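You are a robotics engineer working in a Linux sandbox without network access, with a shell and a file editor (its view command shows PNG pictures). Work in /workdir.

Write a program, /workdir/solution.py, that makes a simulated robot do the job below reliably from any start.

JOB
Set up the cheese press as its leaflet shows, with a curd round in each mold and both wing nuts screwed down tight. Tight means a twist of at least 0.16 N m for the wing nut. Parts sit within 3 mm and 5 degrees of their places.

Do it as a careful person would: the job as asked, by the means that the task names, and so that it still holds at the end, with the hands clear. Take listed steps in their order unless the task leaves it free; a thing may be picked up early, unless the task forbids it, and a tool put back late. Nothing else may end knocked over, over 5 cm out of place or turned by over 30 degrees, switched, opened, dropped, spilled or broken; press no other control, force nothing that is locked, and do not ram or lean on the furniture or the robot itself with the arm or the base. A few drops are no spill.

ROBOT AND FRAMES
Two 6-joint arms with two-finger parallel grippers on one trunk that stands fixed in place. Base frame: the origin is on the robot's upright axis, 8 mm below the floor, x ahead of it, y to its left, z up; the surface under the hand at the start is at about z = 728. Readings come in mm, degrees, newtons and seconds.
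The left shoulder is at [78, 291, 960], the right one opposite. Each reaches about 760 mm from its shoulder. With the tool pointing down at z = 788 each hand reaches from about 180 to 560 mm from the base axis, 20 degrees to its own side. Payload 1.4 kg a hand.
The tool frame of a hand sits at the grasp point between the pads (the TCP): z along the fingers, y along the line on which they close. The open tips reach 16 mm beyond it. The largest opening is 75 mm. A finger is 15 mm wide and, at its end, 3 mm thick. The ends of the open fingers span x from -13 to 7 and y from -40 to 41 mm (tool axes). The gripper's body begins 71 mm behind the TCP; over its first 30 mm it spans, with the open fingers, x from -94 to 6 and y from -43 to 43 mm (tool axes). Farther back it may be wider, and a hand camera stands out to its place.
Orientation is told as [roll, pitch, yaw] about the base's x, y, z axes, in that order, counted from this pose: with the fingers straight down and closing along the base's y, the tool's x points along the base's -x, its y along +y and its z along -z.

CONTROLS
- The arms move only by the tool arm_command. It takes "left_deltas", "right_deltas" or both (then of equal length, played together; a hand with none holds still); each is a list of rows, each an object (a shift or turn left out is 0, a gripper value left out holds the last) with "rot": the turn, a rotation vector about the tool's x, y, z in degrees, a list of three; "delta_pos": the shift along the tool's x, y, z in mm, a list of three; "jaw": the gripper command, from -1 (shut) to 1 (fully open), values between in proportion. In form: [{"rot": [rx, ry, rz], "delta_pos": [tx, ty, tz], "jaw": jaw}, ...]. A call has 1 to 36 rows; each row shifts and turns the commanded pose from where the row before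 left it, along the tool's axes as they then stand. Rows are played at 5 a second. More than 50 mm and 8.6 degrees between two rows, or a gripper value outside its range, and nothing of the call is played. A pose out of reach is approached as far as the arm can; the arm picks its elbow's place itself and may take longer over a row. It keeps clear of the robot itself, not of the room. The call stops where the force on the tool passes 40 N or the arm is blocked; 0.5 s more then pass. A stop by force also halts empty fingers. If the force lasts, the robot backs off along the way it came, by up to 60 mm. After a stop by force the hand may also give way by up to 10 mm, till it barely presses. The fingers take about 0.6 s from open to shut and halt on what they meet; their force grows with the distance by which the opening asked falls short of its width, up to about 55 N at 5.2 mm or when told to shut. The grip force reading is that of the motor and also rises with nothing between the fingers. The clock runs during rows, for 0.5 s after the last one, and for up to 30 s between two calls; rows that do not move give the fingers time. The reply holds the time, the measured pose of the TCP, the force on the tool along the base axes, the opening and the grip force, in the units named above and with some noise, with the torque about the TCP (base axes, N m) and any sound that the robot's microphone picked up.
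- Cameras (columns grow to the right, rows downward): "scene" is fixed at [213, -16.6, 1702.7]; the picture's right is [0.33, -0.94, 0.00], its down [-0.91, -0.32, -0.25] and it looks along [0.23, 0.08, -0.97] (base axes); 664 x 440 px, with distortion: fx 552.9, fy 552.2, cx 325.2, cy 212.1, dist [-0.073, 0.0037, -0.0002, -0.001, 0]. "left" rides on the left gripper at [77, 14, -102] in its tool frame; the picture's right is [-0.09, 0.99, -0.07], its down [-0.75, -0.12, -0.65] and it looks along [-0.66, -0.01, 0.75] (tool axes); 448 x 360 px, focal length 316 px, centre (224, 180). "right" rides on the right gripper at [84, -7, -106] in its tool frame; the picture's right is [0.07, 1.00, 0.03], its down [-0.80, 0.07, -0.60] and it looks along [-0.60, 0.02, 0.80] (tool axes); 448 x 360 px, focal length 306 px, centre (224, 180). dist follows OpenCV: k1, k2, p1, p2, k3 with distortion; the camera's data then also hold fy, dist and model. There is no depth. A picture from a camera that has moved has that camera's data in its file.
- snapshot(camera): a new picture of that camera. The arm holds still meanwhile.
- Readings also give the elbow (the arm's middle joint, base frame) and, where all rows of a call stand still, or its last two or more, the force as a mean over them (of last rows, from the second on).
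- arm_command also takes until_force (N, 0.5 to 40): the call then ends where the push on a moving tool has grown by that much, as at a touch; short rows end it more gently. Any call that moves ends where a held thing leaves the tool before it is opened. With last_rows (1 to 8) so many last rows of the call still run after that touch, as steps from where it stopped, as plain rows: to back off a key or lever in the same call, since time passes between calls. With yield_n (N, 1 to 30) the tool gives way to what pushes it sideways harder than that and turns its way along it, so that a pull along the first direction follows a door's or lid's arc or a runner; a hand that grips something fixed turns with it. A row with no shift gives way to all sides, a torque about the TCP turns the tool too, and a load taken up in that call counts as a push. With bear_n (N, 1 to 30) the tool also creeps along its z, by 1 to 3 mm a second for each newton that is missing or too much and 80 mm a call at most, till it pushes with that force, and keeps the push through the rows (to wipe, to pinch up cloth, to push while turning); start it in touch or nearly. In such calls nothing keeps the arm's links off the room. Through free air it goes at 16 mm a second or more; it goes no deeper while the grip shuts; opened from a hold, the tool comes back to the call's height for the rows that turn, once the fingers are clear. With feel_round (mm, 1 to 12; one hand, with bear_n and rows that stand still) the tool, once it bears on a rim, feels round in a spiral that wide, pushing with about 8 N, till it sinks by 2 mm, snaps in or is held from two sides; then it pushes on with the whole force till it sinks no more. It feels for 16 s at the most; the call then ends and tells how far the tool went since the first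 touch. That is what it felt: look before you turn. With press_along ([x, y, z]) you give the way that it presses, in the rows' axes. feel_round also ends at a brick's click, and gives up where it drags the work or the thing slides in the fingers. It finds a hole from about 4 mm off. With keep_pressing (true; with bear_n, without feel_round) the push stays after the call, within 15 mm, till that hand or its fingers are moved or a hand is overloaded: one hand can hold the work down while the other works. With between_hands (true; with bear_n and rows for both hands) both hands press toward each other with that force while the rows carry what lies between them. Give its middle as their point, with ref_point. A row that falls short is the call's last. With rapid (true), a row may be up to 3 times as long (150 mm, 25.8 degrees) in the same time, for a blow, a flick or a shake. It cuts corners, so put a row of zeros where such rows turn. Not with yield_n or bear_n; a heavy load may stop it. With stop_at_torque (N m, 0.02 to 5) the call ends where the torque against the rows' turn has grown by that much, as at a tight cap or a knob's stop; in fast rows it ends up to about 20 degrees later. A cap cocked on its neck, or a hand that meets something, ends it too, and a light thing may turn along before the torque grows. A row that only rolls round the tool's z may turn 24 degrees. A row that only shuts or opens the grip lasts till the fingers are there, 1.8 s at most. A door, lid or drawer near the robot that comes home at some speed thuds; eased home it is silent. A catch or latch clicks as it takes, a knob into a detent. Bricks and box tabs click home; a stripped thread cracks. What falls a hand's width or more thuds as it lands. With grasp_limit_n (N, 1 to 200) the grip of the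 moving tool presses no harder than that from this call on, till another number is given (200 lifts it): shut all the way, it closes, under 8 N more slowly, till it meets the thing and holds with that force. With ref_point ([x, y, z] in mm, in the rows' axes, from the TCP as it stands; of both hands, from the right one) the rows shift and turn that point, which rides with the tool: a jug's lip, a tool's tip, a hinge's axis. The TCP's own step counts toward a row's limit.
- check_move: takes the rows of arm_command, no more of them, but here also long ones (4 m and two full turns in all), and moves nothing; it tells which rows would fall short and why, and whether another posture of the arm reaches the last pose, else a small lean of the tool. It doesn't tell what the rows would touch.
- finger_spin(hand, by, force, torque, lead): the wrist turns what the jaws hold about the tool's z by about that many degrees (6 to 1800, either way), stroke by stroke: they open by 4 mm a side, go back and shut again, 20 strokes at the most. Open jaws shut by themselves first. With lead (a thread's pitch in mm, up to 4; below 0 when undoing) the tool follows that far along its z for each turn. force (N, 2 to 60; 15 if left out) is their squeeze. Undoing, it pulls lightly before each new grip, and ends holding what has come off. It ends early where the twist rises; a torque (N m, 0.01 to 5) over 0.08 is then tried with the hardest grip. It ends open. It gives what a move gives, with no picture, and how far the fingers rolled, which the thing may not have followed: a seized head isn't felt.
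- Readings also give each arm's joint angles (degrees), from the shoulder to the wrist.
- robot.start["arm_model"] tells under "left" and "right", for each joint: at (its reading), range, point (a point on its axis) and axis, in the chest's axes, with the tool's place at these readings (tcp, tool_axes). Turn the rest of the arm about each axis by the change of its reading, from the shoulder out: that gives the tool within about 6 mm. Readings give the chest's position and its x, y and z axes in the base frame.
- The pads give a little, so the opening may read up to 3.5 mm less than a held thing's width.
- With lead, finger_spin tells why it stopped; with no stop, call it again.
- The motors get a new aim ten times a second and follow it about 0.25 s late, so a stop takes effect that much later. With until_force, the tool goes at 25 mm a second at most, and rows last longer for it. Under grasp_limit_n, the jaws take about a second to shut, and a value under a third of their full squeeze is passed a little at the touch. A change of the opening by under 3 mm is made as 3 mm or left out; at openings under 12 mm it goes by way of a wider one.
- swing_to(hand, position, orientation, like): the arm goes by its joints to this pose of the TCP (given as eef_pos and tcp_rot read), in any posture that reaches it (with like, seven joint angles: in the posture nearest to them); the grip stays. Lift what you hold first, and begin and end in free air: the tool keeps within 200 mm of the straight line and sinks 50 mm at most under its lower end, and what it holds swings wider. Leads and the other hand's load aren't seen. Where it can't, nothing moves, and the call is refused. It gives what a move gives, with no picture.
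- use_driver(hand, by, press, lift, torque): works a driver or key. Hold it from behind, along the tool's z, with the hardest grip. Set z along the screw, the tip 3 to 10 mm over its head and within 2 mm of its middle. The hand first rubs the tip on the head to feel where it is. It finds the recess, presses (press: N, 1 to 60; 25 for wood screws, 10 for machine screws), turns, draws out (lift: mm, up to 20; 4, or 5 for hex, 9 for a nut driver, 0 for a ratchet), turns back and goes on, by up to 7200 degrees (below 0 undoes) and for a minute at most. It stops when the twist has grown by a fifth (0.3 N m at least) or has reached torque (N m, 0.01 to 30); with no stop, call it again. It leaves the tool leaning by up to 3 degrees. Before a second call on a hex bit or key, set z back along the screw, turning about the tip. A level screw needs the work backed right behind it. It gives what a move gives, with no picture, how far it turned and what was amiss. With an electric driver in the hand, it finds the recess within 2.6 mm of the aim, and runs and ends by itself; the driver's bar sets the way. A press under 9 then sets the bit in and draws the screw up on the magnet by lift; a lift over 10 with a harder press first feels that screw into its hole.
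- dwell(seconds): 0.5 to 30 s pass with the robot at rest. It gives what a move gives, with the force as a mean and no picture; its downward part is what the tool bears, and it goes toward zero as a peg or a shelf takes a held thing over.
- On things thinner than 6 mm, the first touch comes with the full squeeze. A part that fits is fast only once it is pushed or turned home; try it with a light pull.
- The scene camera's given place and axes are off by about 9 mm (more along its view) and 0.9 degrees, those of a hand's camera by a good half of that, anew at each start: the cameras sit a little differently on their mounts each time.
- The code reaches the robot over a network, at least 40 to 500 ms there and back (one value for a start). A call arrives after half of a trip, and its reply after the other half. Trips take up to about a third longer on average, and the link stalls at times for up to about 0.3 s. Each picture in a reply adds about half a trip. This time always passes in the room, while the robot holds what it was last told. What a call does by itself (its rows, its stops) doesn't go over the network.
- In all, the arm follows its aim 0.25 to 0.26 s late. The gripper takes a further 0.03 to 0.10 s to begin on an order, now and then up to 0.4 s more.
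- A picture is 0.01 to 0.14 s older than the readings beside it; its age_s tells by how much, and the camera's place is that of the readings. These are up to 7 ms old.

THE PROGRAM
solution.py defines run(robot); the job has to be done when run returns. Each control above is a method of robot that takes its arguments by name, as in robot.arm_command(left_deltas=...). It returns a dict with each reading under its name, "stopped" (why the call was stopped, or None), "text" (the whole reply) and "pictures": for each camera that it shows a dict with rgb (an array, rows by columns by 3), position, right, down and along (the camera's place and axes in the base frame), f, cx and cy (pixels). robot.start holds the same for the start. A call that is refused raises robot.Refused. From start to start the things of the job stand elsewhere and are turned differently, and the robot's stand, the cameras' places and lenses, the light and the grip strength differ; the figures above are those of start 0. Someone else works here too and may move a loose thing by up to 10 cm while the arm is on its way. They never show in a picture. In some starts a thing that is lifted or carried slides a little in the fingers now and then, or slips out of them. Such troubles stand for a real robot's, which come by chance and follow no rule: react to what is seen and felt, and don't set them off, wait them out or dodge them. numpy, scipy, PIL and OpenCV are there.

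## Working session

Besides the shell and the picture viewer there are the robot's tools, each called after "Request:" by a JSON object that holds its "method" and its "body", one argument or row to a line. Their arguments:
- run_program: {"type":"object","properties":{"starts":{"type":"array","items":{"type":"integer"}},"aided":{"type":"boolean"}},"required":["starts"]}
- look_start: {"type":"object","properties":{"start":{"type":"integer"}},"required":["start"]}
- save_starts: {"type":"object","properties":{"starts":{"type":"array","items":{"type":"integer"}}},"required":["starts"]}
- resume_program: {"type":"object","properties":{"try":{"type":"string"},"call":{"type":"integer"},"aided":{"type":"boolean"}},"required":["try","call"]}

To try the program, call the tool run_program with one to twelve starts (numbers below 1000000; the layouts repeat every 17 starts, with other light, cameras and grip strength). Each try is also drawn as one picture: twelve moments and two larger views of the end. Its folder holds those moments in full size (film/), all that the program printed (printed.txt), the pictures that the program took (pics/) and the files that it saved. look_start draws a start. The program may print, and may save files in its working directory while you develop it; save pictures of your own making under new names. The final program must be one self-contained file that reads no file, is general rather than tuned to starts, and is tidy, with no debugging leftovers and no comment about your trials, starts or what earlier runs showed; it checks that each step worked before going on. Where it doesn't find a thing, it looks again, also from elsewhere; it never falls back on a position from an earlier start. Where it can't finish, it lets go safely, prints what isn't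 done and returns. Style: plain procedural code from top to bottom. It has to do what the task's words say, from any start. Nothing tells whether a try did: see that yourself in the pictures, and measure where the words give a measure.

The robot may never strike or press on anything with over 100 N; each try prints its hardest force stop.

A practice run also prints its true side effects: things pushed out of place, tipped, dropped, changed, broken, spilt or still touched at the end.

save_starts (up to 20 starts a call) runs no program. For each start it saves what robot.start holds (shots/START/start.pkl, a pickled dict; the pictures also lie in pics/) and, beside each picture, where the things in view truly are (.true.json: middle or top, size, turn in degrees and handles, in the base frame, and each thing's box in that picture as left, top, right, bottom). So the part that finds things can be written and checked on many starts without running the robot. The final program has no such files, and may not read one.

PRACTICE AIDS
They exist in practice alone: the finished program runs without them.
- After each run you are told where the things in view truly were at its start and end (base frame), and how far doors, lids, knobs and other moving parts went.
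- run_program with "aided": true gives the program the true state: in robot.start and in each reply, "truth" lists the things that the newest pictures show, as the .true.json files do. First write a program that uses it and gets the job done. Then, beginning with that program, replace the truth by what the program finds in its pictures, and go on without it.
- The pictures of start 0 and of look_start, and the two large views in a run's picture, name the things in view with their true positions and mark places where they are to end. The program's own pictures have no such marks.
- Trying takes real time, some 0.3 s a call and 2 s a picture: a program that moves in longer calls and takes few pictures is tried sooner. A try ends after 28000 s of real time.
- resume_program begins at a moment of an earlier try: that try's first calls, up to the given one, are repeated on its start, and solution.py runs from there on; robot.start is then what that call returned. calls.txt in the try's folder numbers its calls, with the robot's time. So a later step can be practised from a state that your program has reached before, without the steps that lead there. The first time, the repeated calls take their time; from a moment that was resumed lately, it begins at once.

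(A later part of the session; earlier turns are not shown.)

```bash
cd /workdir; cat src/p7_act.py
```

```text
# ---------------------------------------------------------------- looking, taking and putting down

SQUEEZE = {'curd': 3, 'mold': 15, 'spring': 20, 'follower': 30, 'washer': 30, 'nut': 30}
WEIGHT = {'base': 5.35, 'bar': 0.75, 'pan': 0.5, 'curd': 0.6}
FOUND = 0.34
FAIR, POOR = -14, -24
LIFT = [frame(), frame(35 * Z)]


def park(hand):
    if abs(ARMS[hand]['posture'] - HOME).max() > 5:
        travel(hand, HOME, rest=0)


def vantage(hand, place, distances, slopes, appeal):
    """Brings the hand's camera to look at a place; appeal rates the directions of view."""
    options = np.array(list(itertools.product(distances, slopes, range(-130, 131, 10), (-25, 0, 25))))
    cameras = np.array([frame(place, turn(Z * bearing) @ turn(Y * (slope - 90)) @ DOWN @ turn(Z * (roll + 90)))
                        @ frame(-far * Z, turn(X * -8)) for far, slope, bearing, roll in options])
    postures = posture_for(hand, cameras @ inv(mount(hand)))
    good = room(hand, postures) > 1
    options, eyes, postures = options[good], cameras[good, :3, 3], postures[good]
    gaps = clearance(hand, postures, ARMS[hand]['width'], lying_about()) if good.any() else np.zeros(1)
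    if gaps.max() < 5:
        raise RuntimeError(f'the {hand} camera cannot look there')
    worth = appeal(unit(place - eyes)) - 30 * np.exp(-gaps / 8) - options[:, 0] / 100 - abs(options[:, 3]) / 80
    balls, radii = arm_balls(OTHER[hand], ARMS[OTHER[hand]]['posture'], ARMS[OTHER[hand]]['width'], False)
    beyond = np.maximum((balls - place) @ unit(eyes - place).T, 30)
    aside = norm(balls[:, None] - place - beyond[..., None] * unit(eyes - place), axis=-1) - radii[:, None]
    worth += np.clip(aside.min(0), -10, 15) / 8
    for thing in lying_about():
        if distance(thing, place[None])[0] > 12:
            worth -= 2 * hides(thing, np.tile(place, (len(eyes), 1)), eyes)
    travel(hand, postures[worth.argmax()], rest=3)


def take_stock(views):
    """Finds all parts that are neither held nor set up yet."""
    bare = bare_ground(views)
    area = (off_board(PLAN) < 110) & (bare < 0.8)
    known = [thing for thing in WORLD['things'] if 'rides' in thing or thing is WORLD['base']]
    for kind, count in COUNTS.items():
        wanted = count - sum(thing['kind'] == kind for thing in known)
        if wanted:
            known += [thing for thing in detect(kind, views, area, known)[:wanted] if thing['worth'] > FOUND - 0.03]
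        if kind == 'base' and known and WORLD['doubt'] > 0.01:
            WORLD.update(scale=known[0]['size'][0], doubt=1e-5)
    WORLD['things'] = known
    map_clutter(bare)


def find_again(hand, thing):
    """Looks from three sides for a thing that isn't where it was."""
    place, views, sights = middle(thing), [], [X]
    place[2] = ground(place) + 10
    for _ in range(3):
        vantage(hand, place, (290, 340), (45, 60, 75), lambda sight: 4 * cdist(sight, sights).min(1))
        views.append(look(hand))
        sights = [unit(place - view['pose'][:3, 3]) for view in views]
    area = (norm(PLAN - place[:2], axis=-1) < 130) & (off_board(PLAN) < 120) & (bare_ground(views) < 0.7)
    found = detect(thing['kind'], views, area, lying_about(thing))
    if not found or found[0]['worth'] < FOUND:
        raise RuntimeError(f'a {thing["kind"]} is not where it was')
    thing.update(found[0])


def still_there(hand, thing):
    """Takes a picture of a loose thing and, if it shows where it should, corrects its pose."""
    trial = dict(thing, views=thing['views'][-6:] + [look(hand)])
    fit([trial], [freedom(4, 2, 5, 8)], trial['views'], (8, 6, 4, 3, 2, 2), [2] * (len(trial['views']) - 1) + [0.3],
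        lying_about(thing))
    log('still', thing['kind'], middle(trial) - middle(thing), trial['scores'], trial['shown'][-1])
    if trial['scores'][-1] < 0.3:
        return False
    thing.update(trial)
    return True


def rate_picking(thing, things):
    """For each hand and grip: the tool's pose and how well the thing can be picked up so from among the things."""
    for awkward in (0, 1):
        thing['awkward'] = awkward
        tools, worth = zip(*[rate_grips(hand, thing, [thing['pose']], (), 14, things) for hand in HANDS])
        worth = worth - grips(thing)[2]
        if worth.max() > POOR:
            break
    return np.array(tools), worth


def best_of(worth):
    return np.unravel_index(worth.argmax(), worth.shape)


def arrive(hand, tool, within):
    """Slides to a pose, and corrects while the tool rests too far from it."""
    for _ in range(3):
        stopped = slide(hand, tool)
        if stopped or norm(tool[:3, 3] - ARMS[hand]['tool'][:3, 3]) < within:
            return stopped
    return None


def grip_freedom(hand):
    """How a held thing may differ from where it is thought to be: mostly by sliding along the pads."""
    tool, thing = ARMS[hand]['tool'], ARMS[hand]['held']
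    turns = np.vstack([tool[:3, :3].T * [[2], [5], [3]], thing['pose'][:3, 2] * 7 * (thing['kind'] == 'base')])
    moves = np.vstack([np.c_[tool[:3, :3].T * [[2.5], [1], [1.5]], np.zeros((3, 3))],
                       np.c_[np.radians(cross(turns, middle(thing) - tool[:3, 3])), turns]])
    return block_diag(moves.T @ moves, freedom(0, 0, 0, 0, 0.25 / SHAPES[thing['kind']]['reach'])[6:, 6:])


def refit(thing, spread, views, slack, others, enough):
    """Fits a thing from its last pose and, while that scores too little, from poses round about."""
    chance, best, pivot = np.random.default_rng(0), dict(score=-1), middle(thing)
    for number in range(20):
        shift, rotation, _ = chance.multivariate_normal(np.zeros(9), spread * number / 5).reshape(3, 3)
        trial = dict(thing, pose=frame(pivot + shift, turn(rotation)) @ frame(-pivot) @ thing['pose'])
        fit([trial], [spread], views, (12, 9, 6, 4, 3, 3, 2, 2), slack, [other for other in others if other is not thing])
        if trial['score'] > best['score'] + 0.04:
            best = trial
        if best['score'] > enough:
            break
    thing.update(best)


def watch(hand, place, count, sights=()):
    """Pictures of a place from the hand's camera, from directions that differ from each other."""
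    views, sights = [], [-Z, *sights]
    for _ in range(count):
        vantage(hand, place, (280, 330, 390), (20, 30, 45, 60, 75), lambda sight: 4 * cdist(sight, sights).min(1))
        views.append(look(hand))
        sights.append(unit(place - views[-1]['pose'][:3, 3]))
    return views


def close_on(hand, thing, width):
    """Shuts the fingers; the thing is held if they stop at its width."""
    arm = ARMS[hand]
    set_jaws(hand, 0, SQUEEZE.get(thing['kind'], 200))
    log('closed', thing['kind'], arm['width'], width)
    if not max(width - (12 if thing['kind'] == 'curd' else 5), 0.5) < arm['width'] < width + 4:
        return False
    arm.update(held=thing, hold=inv(arm['tool']) @ thing['pose'], grip_width=arm['width'],
               load=WEIGHT.get(thing['kind'], 0) * WORLD['scale'] ** 3)
    return True


def check_width(hand):
    arm = ARMS[hand]
    if arm['width'] < max(arm['grip_width'] - 5, 0.4 * arm['grip_width']):
        kind = arm['held']['kind']
        arm.update(held=None, load=0)
        raise RuntimeError(f'the {kind} slipped out of the fingers')


def keep_grip(hand, view):
    arm = ARMS[hand]
    arm['hold'] = mount(hand) @ inv(view['fitted']) @ arm['held']['pose']
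    arm['held']['size'] = np.full(3, WORLD['scale'])


def check_grip(hand, views=()):
    """Measures how the thing sits in the fingers, in a new picture, which it gives, and in other views."""
    arm = ARMS[hand]
    thing = arm['held']
    check_width(hand)
    views, before = [look(hand), *views], thing['pose']
    refit(thing, grip_freedom(hand), views, [0.1] + [1.5] * (len(views) - 1), lying_about(), 0.55)
    log('grip', thing['kind'], (thing['pose'] - before)[:3, 3] @ arm['tool'][:3, :3], turn_of(thing['pose'][:3, :3] @ before[:3, :3].T) @ arm['tool'][:3, :3], thing['scores'], thing['shown'], show=(views, [thing]))
    keep_grip(hand, views[0])
    return views[0]


def reach_for(hand, thing, tool, width):
    """Goes to a grip under the eye of the hand's camera and shuts the fingers. Gives whether they hold the thing."""
    arm, grip, back = ARMS[hand], inv(thing['pose']) @ tool, way_out(tool)
    arm['opening'] = min(max(width + 24, 55), OPENING)
    travel(hand, posture_for(hand, shifted(tool, 45 * back)), rest=3)
    if still_there(hand, thing):
        arm['opening'] = min(width + 14, OPENING)
        slide(hand, shifted(thing['pose'] @ grip, 16 * back))
        if still_there(hand, thing):
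            arrive(hand, thing['pose'] @ grip, 2)
            log('at', (inv(thing['pose'] @ grip) @ arm['tool'])[:3, 3], show=(thing['views'][-1:], [thing]))
            if close_on(hand, thing, width):
                arm['hold'][1, 3] -= point(arm['hold'] @ grip, 10 * Z)[1]
                return True
            set_jaws(hand, width + 14)
        slide(hand, shifted(tool, 45 * back))
    arm['opening'] = OPENING
    return False


def wing_grip():
    place, depth, rotation, _, _ = HANDLES['nut'][0]
    return grip_on(np.array(place) * WORLD['scale'], depth, rotation)


def meeting(giver):
    """A posture in which a hand offers its nut to the other one, and that one's grip on it."""
    taker, arm = OTHER[giver], ARMS[giver]
    places = itertools.product((280, 340, 400, 460), (-120, -60, 0, 60, 120), WORLD['board']['pose'][2, 3] + [130, 200, 270])
    turns = [frame(rotation=turn(Z * bearing) @ turn(Y * lean) @ turn(Z * spin))
             for bearing in range(0, 360, 30) for lean in (20, 45, 70) for spin in range(0, 360, 30)]
    poses = (np.array([frame(place) for place in places])[:, None] @ turns).reshape(-1, 4, 4)
    options = []
    for grip in symmetries(arm['held']) @ wing_grip():
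        giving, taking = (posture_for(hand, poses[:, None] @ tool @ [frame(), frame(-45 * Z)])
                          for hand, tool in ((giver, inv(arm['hold'])), (taker, grip)))
        good = np.minimum(room(giver, giving), room(taker, taking)).min(1) > 10
        options += [(a, b, grip) for a, b in zip(giving[good], taking[good])]
    for giving, taking, grip in sorted(options, key=lambda option: norm(np.array(option[:2]) - HOME)):
        arm['ahead'] = [giving[0]]
        gaps = np.r_[clearance(giver, giving, 30, lying_about()), clearance(taker, taking, 60, lying_about())]
        arm['ahead'] = []
        if (gaps > [25, 25, 4, 20]).all():
            return giving[0], grip
    raise RuntimeError('the hands find no place to meet')


def hand_over(giver):
    """Passes a nut that was picked up on its side to the other hand, which takes it by the wing tips."""
    taker, arm = OTHER[giver], ARMS[giver]
    nut, (posture, grip) = arm['held'], meeting(giver)
    travel(giver, posture, rest=3)
    for _ in range(3):
        nut['views'] = [check_grip(giver)]
        arm['held'] = None
        try:
            taken = reach_for(taker, nut, nut['pose'] @ grip, WING_SPAN * WORLD['scale'])
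        finally:
            arm['held'] = None if ARMS[taker]['held'] else nut
        if taken:
            set_jaws(giver, arm['width'] + 12)
            slide(giver, arm['tool'] @ frame(-45 * Z))
            set_jaws(giver, OPENING)
            check_grip(taker, [look(giver)])
            park(giver)
            return taker
    raise RuntimeError('the hands could not pass the nut')


def to_pass_on(thing):
    """Which grips hold a nut by its faces, so that it has to be passed to the other hand."""
    return grips(thing)[1] == HUB_HEIGHT * WORLD['scale']


def take(thing, tools, worth):
    """Picks a thing up with the best of the rated grips. Gives the hand that has it, or else looks for it anew."""
    side, number = best_of(worth)
    hand, tool = HANDS[side], tools[side, number]
    log('take', thing['kind'], middle(thing), 'tilt %.0f' % tilt(thing['pose']), hand, number, '%.1f' % worth.max(), tool[:3, 2], 'AWKWARD' * thing['awkward'])
    if worth.max() == -np.inf:
        raise RuntimeError(f'no hand gets at a {thing["kind"]}')
    park(OTHER[hand])
    if not reach_for(hand, thing, tool, grips(thing)[1][number]):
        find_again(hand, thing)
        return None
    thing['source'] = thing['pose']
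    slide(hand, shifted(ARMS[hand]['tool'], 16 * unit(Z + thing['awkward'] * 3 * way_out(tool))), 6, rest=0)
    slide(hand, shifted(tool, 45 * way_out(tool)))
    check_grip(hand)
    return hand_over(hand) if to_pass_on(thing)[number] else hand


def best_goal(hand, goals, moves):
    """Of the goals and their likes, the one that suits the way in which the thing is held; None if none does."""
    arm = ARMS[hand]
    copies = (np.array(goals)[:, None] @ symmetries(arm['held'])).reshape(-1, 4, 4)
    worth = rate_tools(hand, [move @ copies @ inv(arm['hold']) for move in moves], arm['width'] + 9, lying_about())
    log('goal', hand, '%.1f' % worth.max(), copies[worth.argmax()][:3, 3])
    return copies[worth.argmax()] if worth.max() > -np.inf else None


def relax(hand):
    """Takes the strain off the arm, so that it neither presses nor jumps when the fingers open."""
    send(hand, subdivide(hand, [ARMS[hand]['command'], ARMS[hand]['angles']], 15))


def let_go(hand, rise):
    arm = ARMS[hand]
    relax(hand)
    arm['held'].update(views=[], squash=np.eye(4))
    arm.update(held=None, load=0, sag=np.zeros(6))
    set_jaws(hand, arm['width'] + 10 + 5 * (arm['width'] > 30))
    slide(hand, shifted(arm['tool'], rise * Z), 20)
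    arm['ahead'] = []


def put_down(hand, goal):
    """Carries the held thing to a pose on the board and leaves it there."""
    arm, thing = ARMS[hand], ARMS[hand]['held']
    travel(hand, posture_for(hand, shifted(goal, 35 * Z) @ inv(arm['hold'])))
    check_grip(hand, watch(OTHER[hand], thing['pose'][:3, 3], thing['kind'] == 'base'))
    slide(hand, shifted(goal, 30 * Z) @ inv(arm['hold']), 6, rest=0)
    arrive(hand, shifted(goal, 8 * Z) @ inv(arm['hold']), 4)
    slide(hand, shifted(goal, -2 * Z) @ inv(arm['hold']), 4, free=False)
    let_go(hand, 35)
    set_jaws(hand, OPENING)
    views = [look(hand), look(OTHER[hand])]
    refit(thing, freedom(4, 2, 1, 4), views, 1, lying_about(), 0.5)
    log('moved', thing['kind'], (thing['pose'] - goal)[:3, 3], turn_of(thing['pose'][:3, :3] @ goal[:3, :3].T), thing['scores'], thing['shown'], show=(views, [thing]))
    thing['views'] = views
    if thing['score'] < FOUND:
        find_again(hand, thing)


def footprint(thing, poses):
    skin = SHAPES[thing['kind']]['skin']
    return carry(poses, skin[skin[:, 2] < (25 if thing['kind'] == 'nut' else 3)][::2] * thing['size'] + 4 * Z)


def spots_on_board(spins, step):
    cells = PLAN[::step, ::step].reshape(-1, 2)
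    cells = cells[(off_board(cells) < -20) & (cells[:, 0] > 235)]
    return np.array([frame(place, turn(Z * spin)) for spin in spins for place in at_height(cells, ground(cells))])


def free_spots(thing, base, takers):
    """Poses on the board in which a thing has room, and their worth: away from the base, near one of the takers."""
    poses = spots_on_board(range(0, RESTS[thing['kind']][0][1], 15), 4)
    feet = footprint(thing, poses)
    gaps = np.where((off_board(feet).max(1) < 40) & (clutter_at(feet).max(1) <= 0), 99.0, 0)
    for other in [base, *lying_about(thing)]:
        under = carry(inv(poses), middle(other)[None])[:, 0] * [1, 1, 0] + 2 * Z
        gaps = np.min([gaps, distance(other, feet).min(1), distance(dict(thing, pose=np.eye(4)), under)], 0)
    if gaps.max() <= 5:
        raise RuntimeError(f'there is no room for the {thing["kind"]}')
    poses, gaps = poses[gaps > 5], gaps[gaps > 5]
    places = poses[:, :3, 3]
    far = cdist(places[:, :2], [shoulder(hand)[:2] for hand in takers]).min(1)
    worth = (-20 * np.exp(-gaps / 15) - np.maximum(far - 420, 0) / 10 - norm(places - middle(thing), axis=1) / 150
             - np.maximum(290 - places[:, 0], 0) * SHAPES[thing['kind']]['reach'] / 200
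             - np.maximum(75 - distance(base, places), 0) / 4 - np.maximum(off_board(places) + 40, 0) / 6)
    order = np.argsort(-worth)
    chosen = np.r_[order[:40], np.random.default_rng(0).permutation(order[40:])[:6000 // len(symmetries(thing))]]
    return poses[chosen], worth[chosen] - worth.max()


def best_spot(hand, thing, grip, width, spots):
    """The worth and pose of the best of the free spots for a thing that is held so."""
    copies = spots[0][:, None] @ symmetries(thing)
    worth = rate_tools(hand, [move @ copies.reshape(-1, 4, 4) @ grip for move in LIFT], width + 9, lying_about(thing))
    worth = worth.reshape(copies.shape[:2]) + spots[1][:, None]
    return worth.max(), copies[best_of(worth)]


def rate_moving(thing, picking, spots):
    """For the most promising hands and grips: how well the thing can be taken to one of the free spots so."""
    holds, widths, _ = grips(thing)
    worth, left = np.full(picking.shape, -np.inf), picking.copy()
    for _ in range(30):
        side, number = best_of(left)
        if left.max() <= worth.max() + 3:
            break
        worth[side, number] = left.max() + best_spot(HANDS[side], thing, holds[number], widths[number], spots)[0]
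        left[side, number] = -np.inf
    return worth


def put_aside(hand, spots):
    """Stands the held thing on one of the free spots, or else puts it back where it was."""
    arm = ARMS[hand]
    worth, goal = best_spot(hand, arm['held'], inv(arm['hold']), arm['width'], spots)
    log('spots', arm['held']['kind'], '%.0f' % worth, goal[:2, 3])
    put_down(hand, goal if worth > -np.inf else arm['held']['source'])


def move_aside(thing, base):
    for _ in range(5):
        tools, picking = rate_picking(thing, lying_about())
        spots = free_spots(thing, base, HANDS)
        hand = take(thing, tools, np.where(to_pass_on(thing), picking, rate_moving(thing, picking, spots)))
        if hand:
            return put_aside(hand, spots)
    raise RuntimeError(f'a {thing["kind"]} could not be picked up')


def fetch(thing, goals, moves, enough):
    """Gets a thing into a hand that can bring it to one of the goals. Gives that hand and goal.

    Where no grip that is good enough suits both places, the thing is first stood on a better spot.
    """
    for _ in range(7):
        tools, picking = rate_picking(thing, lying_about())
        handicaps = grips(thing)[2]
        putting = np.array([rate_grips(hand, thing, goals, moves, 8, lying_about(thing), wanted)[1]
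                            for hand, wanted in zip(HANDS, np.isfinite(picking) | (handicaps < 2))])
        able = (putting - handicaps).max(1) >= (putting - handicaps).max() - 3
        worth = np.where(to_pass_on(thing), picking - 8 * ~able[::-1, None], picking + putting)
        takers, spots = np.array(HANDS)[able], None
        log('direct', '%.1f' % worth.max())
        if worth.max() < enough:
            free = free_spots(thing, WORLD['things'][0], takers)
            detour = rate_moving(thing, picking, free)
            lying = abs(thing['pose'][2, 2]) < 0.7 and thing['kind'] != 'nut'
            if detour.max() > worth.max() + (-12 if lying else 2):
                worth, spots = detour, free
        hand = take(thing, tools, worth)
        goal = best_goal(hand, goals, moves) if hand and not spots else None
        if goal is not None:
            return hand, goal
        if hand:
            put_aside(hand, spots or free_spots(thing, WORLD['things'][0], takers))
            enough -= 8 * bool(spots)
    raise RuntimeError(f'a {thing["kind"]} could not be picked up')
```

```bash
cd /workdir; cat src/p8_set.py src/p9_run.py
```

```text
# ---------------------------------------------------------------- setting the parts up

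# In the leaflet's order: each kind's distance from the base's middle, the height of its place, and
# the height of the top of what it has to pass over or into on its way there.
STACK = {'pan': (0, 27, ROD_TOP), 'curd': (SEAT_X, 34, 34), 'mold': (SEAT_X, 30, 70.4),
         'follower': (SEAT_X, 70.4, 87.6), 'bar': (0, 110.6, ROD_TOP), 'spring': (ROD_X, 128, ROD_TOP),
         'washer': (ROD_X, 153, ROD_TOP), 'nut': (ROD_X, ROD_TOP - 3.3, ROD_TOP)}
PLACES = [(kind, side * STACK[kind][0]) for kind in STACK for side in (1, -1)[:COUNTS[kind]]]
NUT_SEAT, THREAD_PITCH = 161.7, 1.27
TIGHT = 0.29


def press():
    base = WORLD['base']
    return [base] + [thing for thing in WORLD['things'] if 'rides' in thing]


def part_at(place):
    return next((thing for thing in WORLD['things'] if 'rides' in thing and thing['place'] == place), None)


def on_press(x, height, spin=0):
    return WORLD['base']['pose'] @ frame(np.array([x, 0, height]) * WORLD['scale'], turn(Z * spin))


def in_press(place):
    return point(inv(sized(WORLD['base'])), place)


def spin_on_press(pose):
    return heading(pose[:3, 0] @ WORLD['base']['pose'][:3, :3])


def work_spot(base, others):
    """Where both hands reach over the rods best, with few things in the way; and these things."""
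    poses = spots_on_board((80, 90, 100), 3)
    poses = poses[(off_board(poses[:, :3, 3]) < -45) & (abs(poses[:, 1, 3]) < 30) & (poses[:, 0, 3] > 310)]
    rods = carry(poses, np.array([X, -X]) * ROD_X)[..., :2]
    far = norm(rods - [shoulder(hand)[:2] for hand in HANDS], axis=-1).max(1)
    blocked = np.array([distance(dict(base, pose=np.eye(4)), carry(inv(poses) @ sized(other), SHAPES[other['kind']]['skin'])
                                 * [1, 1, 0]).min(1) < 16 for other in others])
    best = (np.exp((far - 375) / 20) + blocked.sum(0) + 2 * abs(poses[:, 0, 0])).argmin()
    return poses[best], [other for other, in_way in zip(others, blocked[:, best]) if in_way]


def shut_in(thing, base, spot):
    """Whether a thing is better taken now than when its turn comes, with the press on the spot."""
    earlier = PLACES[:[kind for kind, _ in PLACES].index(thing['kind'])]
    parts = [new_thing(kind, spot @ frame([x, 0, STACK[kind][1]])) for kind, x in earlier]
    later = rate_picking(thing, [thing, dict(base, pose=spot), *parts])[1].max()
    return later < POOR and rate_picking(thing, lying_about())[1].max() > later + 5


def place_base(base):
    """Clears a spot near the robot and carries the base there."""
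    spot, in_way = work_spot(base, lying_about(base))
    log('spot', spot[:3, 3], [thing['kind'] for thing in in_way])
    for thing in lying_about(base):
        if any(thing is other for other in in_way) or shut_in(thing, base, spot):
            move_aside(thing, dict(base, pose=spot))
    put_down(*fetch(base, [spot], LIFT, -np.inf))
    if norm(base['pose'][:3, 3] - spot[:3, 3]) > 25 or tilt(base['pose']) > 2.5:
        raise RuntimeError('the base does not stand on its spot')
    base['pose'] = base['pose'] @ frame(rotation=turn(Z * 180 * (base['pose'][1, 0] < 0)))
    WORLD['base'] = base


def measure(thing, spread, views, slack):
    """Fits a thing and the press together."""
    parts, trial = [part for part in press() if part is not thing], dict(thing, rides=None)
    fit([*parts, trial], [freedom(2, 1.5, 0.3, 1)] * len(parts) + [spread], views, (8, 6, 4, 3, 3, 2, 2, 2), slack)
    thing.update({key: trial[key] for key in ('pose', 'size', 'score', 'scores', 'shown')})
    if parts[0]['score'] < 0.25:
        raise RuntimeError('the press is not where it was')


def sight(hand):
    """Measures the held thing against the press, with both hands' cameras."""
    check_width(hand)
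    thing, views = ARMS[hand]['held'], [look(hand), look(OTHER[hand])]
    before, was = thing['pose'], WORLD['base']['pose']
    measure(thing, grip_freedom(hand), views, [0.2, 1.5])
    if thing['scores'][0] < 0.42:
        refit(thing, 2 * grip_freedom(hand), views, [0.2, 1.5], press(), 0.5)
        measure(thing, grip_freedom(hand), views, [0.2, 1.5])
    log('sight', 'base', (WORLD['base']['pose'] - was)[:3, 3], WORLD['base']['scores'], thing['kind'], (thing['pose'] - before)[:3, 3], turn_of(thing['pose'][:3, :3] @ before[:3, :3].T), thing['scores'], thing['shown'], show=(views, [thing, *press()]))
    keep_grip(hand, views[0])


def bring(hand, pose, step, rest=2):
    arm = ARMS[hand]
    slide(hand, shifted(pose, arm['lead']) @ inv(arm['hold']), step, rest=rest, free=False)
    check_width(hand)


def lower(hand, pose, step, hole=0, gain=(0.6, 0.6, 0)):
    """Takes the held thing down to a pose and learns by how much the arm misses it. Gives the height left."""
    arm = ARMS[hand]
    bring(hand, pose, step)
    miss = point(arm['held']['pose'] - pose, hole * X)
    arm['lead'] = np.clip(arm['lead'] - np.clip(miss, -3, 3) * gain, -6, 6)
    log('lower', miss @ WORLD['base']['pose'][:3, :3], turn_of(arm['held']['pose'][:3, :3] @ pose[:3, :3].T), 'lead', arm['lead'] @ WORLD['base']['pose'][:3, :3], arm['force'])
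    return miss[2]


def hover(hand, x, spin, moves):
    """Carries the held thing over its place and brings the other hand's camera to watch it there."""
    arm, (_, low, top) = ARMS[hand], STACK[ARMS[hand]['held']['kind']]
    tools = np.array(moves) @ on_press(x, low, spin) @ inv(arm['hold'])
    travel(hand, posture_for(hand, tools[-1]))
    arm.update(ahead=list(posture_for(hand, tools)), lead=np.zeros(3))
    own, closing = (tools[-1] @ mount(hand))[:3, 2], tools[-1, :3, 1]
    vantage(OTHER[hand], on_press(x, top)[:3, 3], (200, 240, 280, 330)[not x:], (15, 25, 35, 50),
            lambda way: 3 * norm(cross(way, own), axis=1) - (4 if x else -2) * (way @ closing) ** 2)
    sight(hand)
    lower(hand, on_press(x, top + (9 if x else 16), spin), 4, gain=0.7)


def search_step(attempt):
    """A shift of the aim that spirals outward once a few attempts have failed."""
    return frame(turn(Z * 137 * attempt) @ X * np.clip(attempt / 3 - 1, 0, 2.5))


def thread(hand, x, top, holes):
    """Dips the held thing on to a top again and again, correcting its aim, till it slides down past it.

    holes are the places along the thing's x that meet a top; a thing with two leans toward the first.
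    """
    thing, lean = ARMS[hand]['held'], frame(rotation=turn(Y * 5 * np.sign(holes[0])))
    for attempt in range(16 * len(holes)):
        sight(hand)
        misses = [in_press(point(sized(thing), hole * X)) - [x + hole, 0, top] for hole in holes]
        log('thread', *misses)
        outside = [hole for hole, miss in zip(holes, misses) if miss[2] > -4 or norm(miss[:2]) > 5]
        if outside:
            aim = (search_step(attempt // len(holes)) @ on_press(x + outside[0], top) @ lean
                   @ frame(-outside[0] * WORLD['scale'] * X))
            bring(hand, shifted(aim, 8 * Z), 6, 1)
            if lower(hand, shifted(aim, -8 * Z), 3.5, outside[0]) > 4:
                bring(hand, shifted(aim, 9 * Z), 6)
        elif lower(hand, on_press(x, top - 16), 5) < 6:
            return
        else:
            bring(hand, on_press(x, top + (9 if x else 16)), 6)
    raise RuntimeError(f'the {thing["kind"]} does not go into its place')


def settle(hand, x, height):
    """Sets the held thing down again and again till it stands on the middle of its place."""
    for attempt in range(12):
        bring(hand, on_press(x, height + 10), 6, 1)
        lower(hand, on_press(x, height - 1), 3.5)
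        sight(hand)
        miss = in_press(ARMS[hand]['held']['pose'][:3, 3]) - [x, 0, height]
        log('settle', miss)
        if norm(miss * [1, 1, 0.3]) < 1.1 + attempt / 8:
            return


def stack(thing, x):
    """Takes a part down to its place and lets go of it. Gives the hand that did it."""
    _, low, top = STACK[thing['kind']]
    rise = (max(top, low + 15) - low + 24) * WORLD['scale']
    moves = [frame(Z * height) for height in np.linspace(0, rise, 2 + int(rise / 35))]
    hand, goal = fetch(thing, [on_press(x, low)], moves, FAIR if x else 1.6 * FAIR)
    ARMS[hand]['hold'] = ARMS[hand]['hold'] @ inv(goal) @ on_press(x, low)
    hover(hand, x, 0, moves)
    if top > low:
        nearer = np.copysign(ROD_X, in_press(ARMS[hand]['tool'][:3, 3])[0])
        thread(hand, x, top, (0,) if x else (nearer, -nearer))
    for height in np.arange(top - 40, low + 12, -30):
        lower(hand, on_press(x, height), 8)
    if thing['kind'] in ('curd', 'mold', 'follower'):
        settle(hand, x, low)
    elif lower(hand, on_press(x, low - 1), 6) > 4:
        settle(hand, x, low)
    let_go(hand, rise)
    return hand


def catch_thread(hand, x, spin):
    """Turns the held nut on the rod's top till it has sunk into the thread."""
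    for attempt in range(10):
        bring(hand, search_step(attempt) @ on_press(x, ROD_TOP + 8, spin), 6, 1)
        lower(hand, search_step(attempt) @ on_press(x, ROD_TOP - 2, spin), 3.5)
        for turned in (50, 100, 150):
            bring(hand, search_step(attempt) @ on_press(x, ROD_TOP - 7, spin - turned), 12)
            log('turn', in_press(ARMS[hand]['held']['pose'][:3, 3]) - [x, 0, ROD_TOP], ARMS[hand]['force'], ARMS[hand]['torque'])
        relax(hand)
        sight(hand)
        miss = in_press(ARMS[hand]['held']['pose'][:3, 3]) - [x, 0, ROD_TOP]
        log('catch', miss)
        if -6.5 < miss[2] < -1.8 and norm(miss[:2]) < 2.5:
            return
        bring(hand, on_press(x, ROD_TOP + 1, spin), 18)
        bring(hand, on_press(x, ROD_TOP + 10, spin), 6)
        sight(hand)
    raise RuntimeError('the nut does not catch the thread')


def start_nut(nut, x):
    """Starts a nut on its rod and lets go of it. Gives the hand that did it."""
    moves = [on_press(x, 0, -turned) @ inv(on_press(x, 0)) for turned in (150, 100, 50, 0)] + [frame(27 * Z)]
    hand, goal = fetch(nut, [on_press(x, STACK['nut'][1], spin) for spin in range(0, 180, 15)], moves, 0.7 * FAIR)
    hover(hand, x, spin_on_press(goal), moves)
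    catch_thread(hand, x, spin_on_press(goal))
    let_go(hand, 30)
    return hand


def sits(thing, place, views, slack):
    """Measures a part on the press. Gives whether it is at its place."""
    kind, x = place
    measure(thing, freedom(2, 2, 3, 2), views, slack)
    miss = in_press(thing['pose'][:3, 3]) - [x, 0, STACK[kind][1]]
    log('SET', kind, x, miss, tilt(thing['pose']), thing['scores'], thing['shown'], coloured_right(thing, views), show=(views, [thing, *press()]))
    return thing['score'] > 0.3 and norm(miss * [1, 1, 0.7]) < (2.6 if abs(x) == SEAT_X else 3.6) and tilt(thing['pose']) < 6


def handiness(thing, x):
    """Ranks loose parts for a place: one that is nearly there comes first, then the one more to its side.

    A lying nut changes hands, so it suits a place if the hand of the other side can pick it up.
    """
    crosswise = 0
    if thing['kind'] == 'nut' and tilt(thing['pose']) > 45:
        crosswise = 1 if rate_picking(thing, lying_about())[1][int(x > 0)].max() > 0.7 * FAIR else -1
    return norm(in_press(middle(thing))[:2] - [x, 0]) < 30, crosswise, middle(thing)[1] * x * (-1 if crosswise else 1)


def set_up(place):
    """Takes the handiest loose part of its kind to a place on the press, and checks that it sits there."""
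    kind, x = place
    loose = [thing for thing in WORLD['things'] if thing['kind'] == kind and 'rides' not in thing]
    if not loose:
        raise RuntimeError(f'no {kind} is to be seen')
    thing = max(loose, key=lambda thing: handiness(thing, x))
    hand = start_nut(thing, x) if kind == 'nut' else stack(thing, x)
    thing['views'] = [look(hand), look(OTHER[hand])]
    if sits(thing, place, thing['views'], [0.2, 1.5]):
        thing.update(rides=WORLD['base'], place=place, height=STACK[kind][1], views=[])
    elif thing['score'] < 0.4:
        raise RuntimeError(f'the {kind} did not stay at its place')


def stroke(hand, nut, x, spin, last):
    """Turns the gripped nut clockwise, a step at a time, till the last spin or till it is tight."""
    arm, twists = ARMS[hand], nut.setdefault('twists', [])
    while spin > last:
        idle = np.median(twists) if len(twists) > 8 else 0.1
        step = 6 if max(twists[-3:], default=0) > idle + 0.08 else 18 if nut['height'] < NUT_SEAT + 2.6 else 45
        spin, nut['height'] = max(spin - step, last), nut['height'] - THREAD_PITCH * min(step, spin - last) / 360
        nut['pose'] = on_press(x, max(nut['height'], NUT_SEAT), spin)
        if slide(hand, nut['pose'] @ wing_grip(), 18, free=False) or arm['width'] < 0.85 * WING_SPAN * WORLD['scale']:
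            return
        twists.append(arm['torque'][2])
        log('twist', '%.0f' % spin, nut['height'], arm['torque'][2], arm['force'], (inv(nut['pose']) @ arm['tool'] @ inv(wing_grip()))[:3, 3], arm['width'])
        if twists[-1] > idle + TIGHT and max(twists[-3:-1], default=1) > idle + 0.08:
            nut['tight'] = True
            return


def screw_down(nut, x):
    """Runs a started nut down and tightens it, half a turn at a time."""
    hand = 'left' if x > 0 else 'right'
    spins = np.arange(0, 360, 5)
    tools = [[on_press(x, ROD_TOP, spin - turned) @ wing_grip() for spin in spins] for turned in range(-20, 181, 20)]
    first = spins[room(hand, posture_for(hand, np.array(tools))).min(0).argmax()]
    park(OTHER[hand])
    ARMS[hand]['opening'] = 62
    travel(hand, posture_for(hand, on_press(x, ROD_TOP + 22, first) @ wing_grip()), rest=3)
    for _ in range(26):
        view = look(hand)
        measure(nut, freedom(0.7, 1, 0.5, 10), [view], [0.2])
        refit(nut, freedom(0.7, 1, 0.5, 30), [view], [0.2], press(), 0.42)
        spin = first + 20 - (first + 20 - spin_on_press(nut['pose'])) % 180
        log('stroke', '%.0f' % first, '%.0f' % spin, in_press(nut['pose'][:3, 3]), nut['score'], WORLD['base']['score'], show=([view], [nut, *press()]))
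        arrive(hand, on_press(x, max(nut['height'], NUT_SEAT), spin) @ wing_grip(), 2.5)
        set_jaws(hand, 0)
        if abs(ARMS[hand]['width'] / WORLD['scale'] - WING_SPAN) < 4:
            stroke(hand, nut, x, spin, first - 180)
        relax(hand)
        set_jaws(hand, 62)
        if nut.get('tight'):
            slide(hand, shifted(ARMS[hand]['tool'], 32 * Z))
            return
        for spin in (first - 90, first):
            slide(hand, on_press(x, max(nut['height'], NUT_SEAT) + 3, spin) @ wing_grip(), 24, rest=2 * (spin == first))
    raise RuntimeError('a nut does not get tight')


# ---------------------------------------------------------------- the job, and getting over mishaps

def succeeds(action, *arguments):
    """Runs an action. Gives whether it went through."""
    try:
        action(*arguments)
        return True
    except (RuntimeError, WORLD['robot'].Refused) as mishap:
        print(f'Mishap: {mishap}.')
        log('MISHAP', mishap)
        return False


def put_away(hand):
    """Lifts the held thing clear of the press and puts it on the board."""
    arm, thing = ARMS[hand], ARMS[hand]['held']
    check_grip(hand)
    if WORLD['base'] and (abs(in_press(middle(thing))[:2]) < [110, 50]).all():
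        rise = STACK[thing['kind']][2] + 20 - in_press(thing['pose'][:3, 3])[2]
        slide(hand, shifted(arm['tool'], max(rise, 0) * Z), 8)
    if thing['kind'] == 'base':
        put_down(hand, thing['source'])
    else:
        put_aside(hand, free_spots(thing, WORLD['things'][0], HANDS))


def withdraw(hand):
    """Opens the fingers where they are and backs away."""
    arm = ARMS[hand]
    relax(hand)
    arm.update(held=None, load=0, ahead=[], sag=np.zeros(6))
    set_jaws(hand, max(arm['width'] + 14, 45))
    if clearance(hand, arm['posture'][None], arm['width'], lying_about())[0] < 20:
        slide(hand, shifted(arm['tool'], 30 * way_out(arm['tool'])))


def clear_hands():
    for hand in sorted(HANDS, key=lambda hand: bool(ARMS[hand]['held'])):
        if ARMS[hand]['held']:
            succeeds(put_away, hand)
        succeeds(withdraw, hand)
        succeeds(park, hand)
        succeeds(set_jaws, hand, OPENING)


def look_round():
    """Pictures of the whole work place, from other places than before."""
    views = []
    for hand in HANDS:
        for posture in SURVEY * MIRROR[hand] + WORLD['chance'].uniform(-6, 6, SURVEY.shape):
            if room(hand, posture) > 0 and clearance(hand, posture[None], OPENING, lying_about())[0] > 20:
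                travel(hand, posture, rest=3)
                views.append(look(hand))
        park(hand)
    return views


def review_press(views):
    """Finds the press again, and which parts sit on it; the others count as loose."""
    base = WORLD['base']
    before = base['pose']
    refit(base, freedom(15, 2, 0.5, 10), best_views(views, middle(base), 10), 1, press(), 0.45)
    log('review', (base['pose'] - before)[:3, 3], base['score'])
    if len(press()) == 1 and (base['score'] < 0.4 or norm(base['pose'] - before) > 25):
        WORLD['base'] = None
        return
    for part in press()[1:]:
        part['pose'] = base['pose'] @ inv(before) @ part['pose']
    close = []
    for hand in HANDS:
        close += watch(hand, on_press(0, 100)[:3, 3], 2)
        park(hand)
    for kind, x in PLACES:
        part = part_at((kind, x)) or new_thing(kind, on_press(x, STACK[kind][1]))
        if 'rides' in part and (kind == 'nut' or any(STACK[other['kind']][1] > STACK[kind][1] + 36 or (kind, other['kind']) == ('curd', 'mold') for other in press()[1:])):
            continue
        WORLD['things'] = lying_about(part)
        if sits(part, (kind, x), close, 1):
            WORLD['things'].append(dict(part, rides=base, place=(kind, x), height=STACK[kind][1]))
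        elif x <= 0:
            break


def recover():
    clear_hands()
    views = look_round()
    if WORLD['base']:
        review_press(views)
    take_stock(views)


def first_look():
    views = survey()
    calibrate(views)
    for view in views:
        prepare_view(view)
    find_board(views)
    take_stock(views)
    for hand in HANDS:
        set_jaws(hand, OPENING)


def undone():
    return [place for place in PLACES if not part_at(place) or not part_at(place).get('tight', place[0] != 'nut')]


def next_step():
    place = undone()[0]
    if not WORLD['base']:
        bases = [thing for thing in WORLD['things'] if thing['kind'] == 'base']
        if not bases:
            raise RuntimeError('the base is not to be seen')
        place_base(bases[0])
    elif part_at(place):
        screw_down(part_at(place), place[1])
    else:
        set_up(place)


def run(robot):
    begin(robot)
    first_look()
    mishaps = 0
    for _ in range(3 * len(PLACES)):
        if not undone() or mishaps == 10:
            break
        if not succeeds(next_step):
            mishaps += 1
            succeeds(recover)
    clear_hands()
    for kind, x in undone():
        print('Not done: the', ('right ', '', 'left ')[int(np.sign(x)) + 1] + kind)
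```

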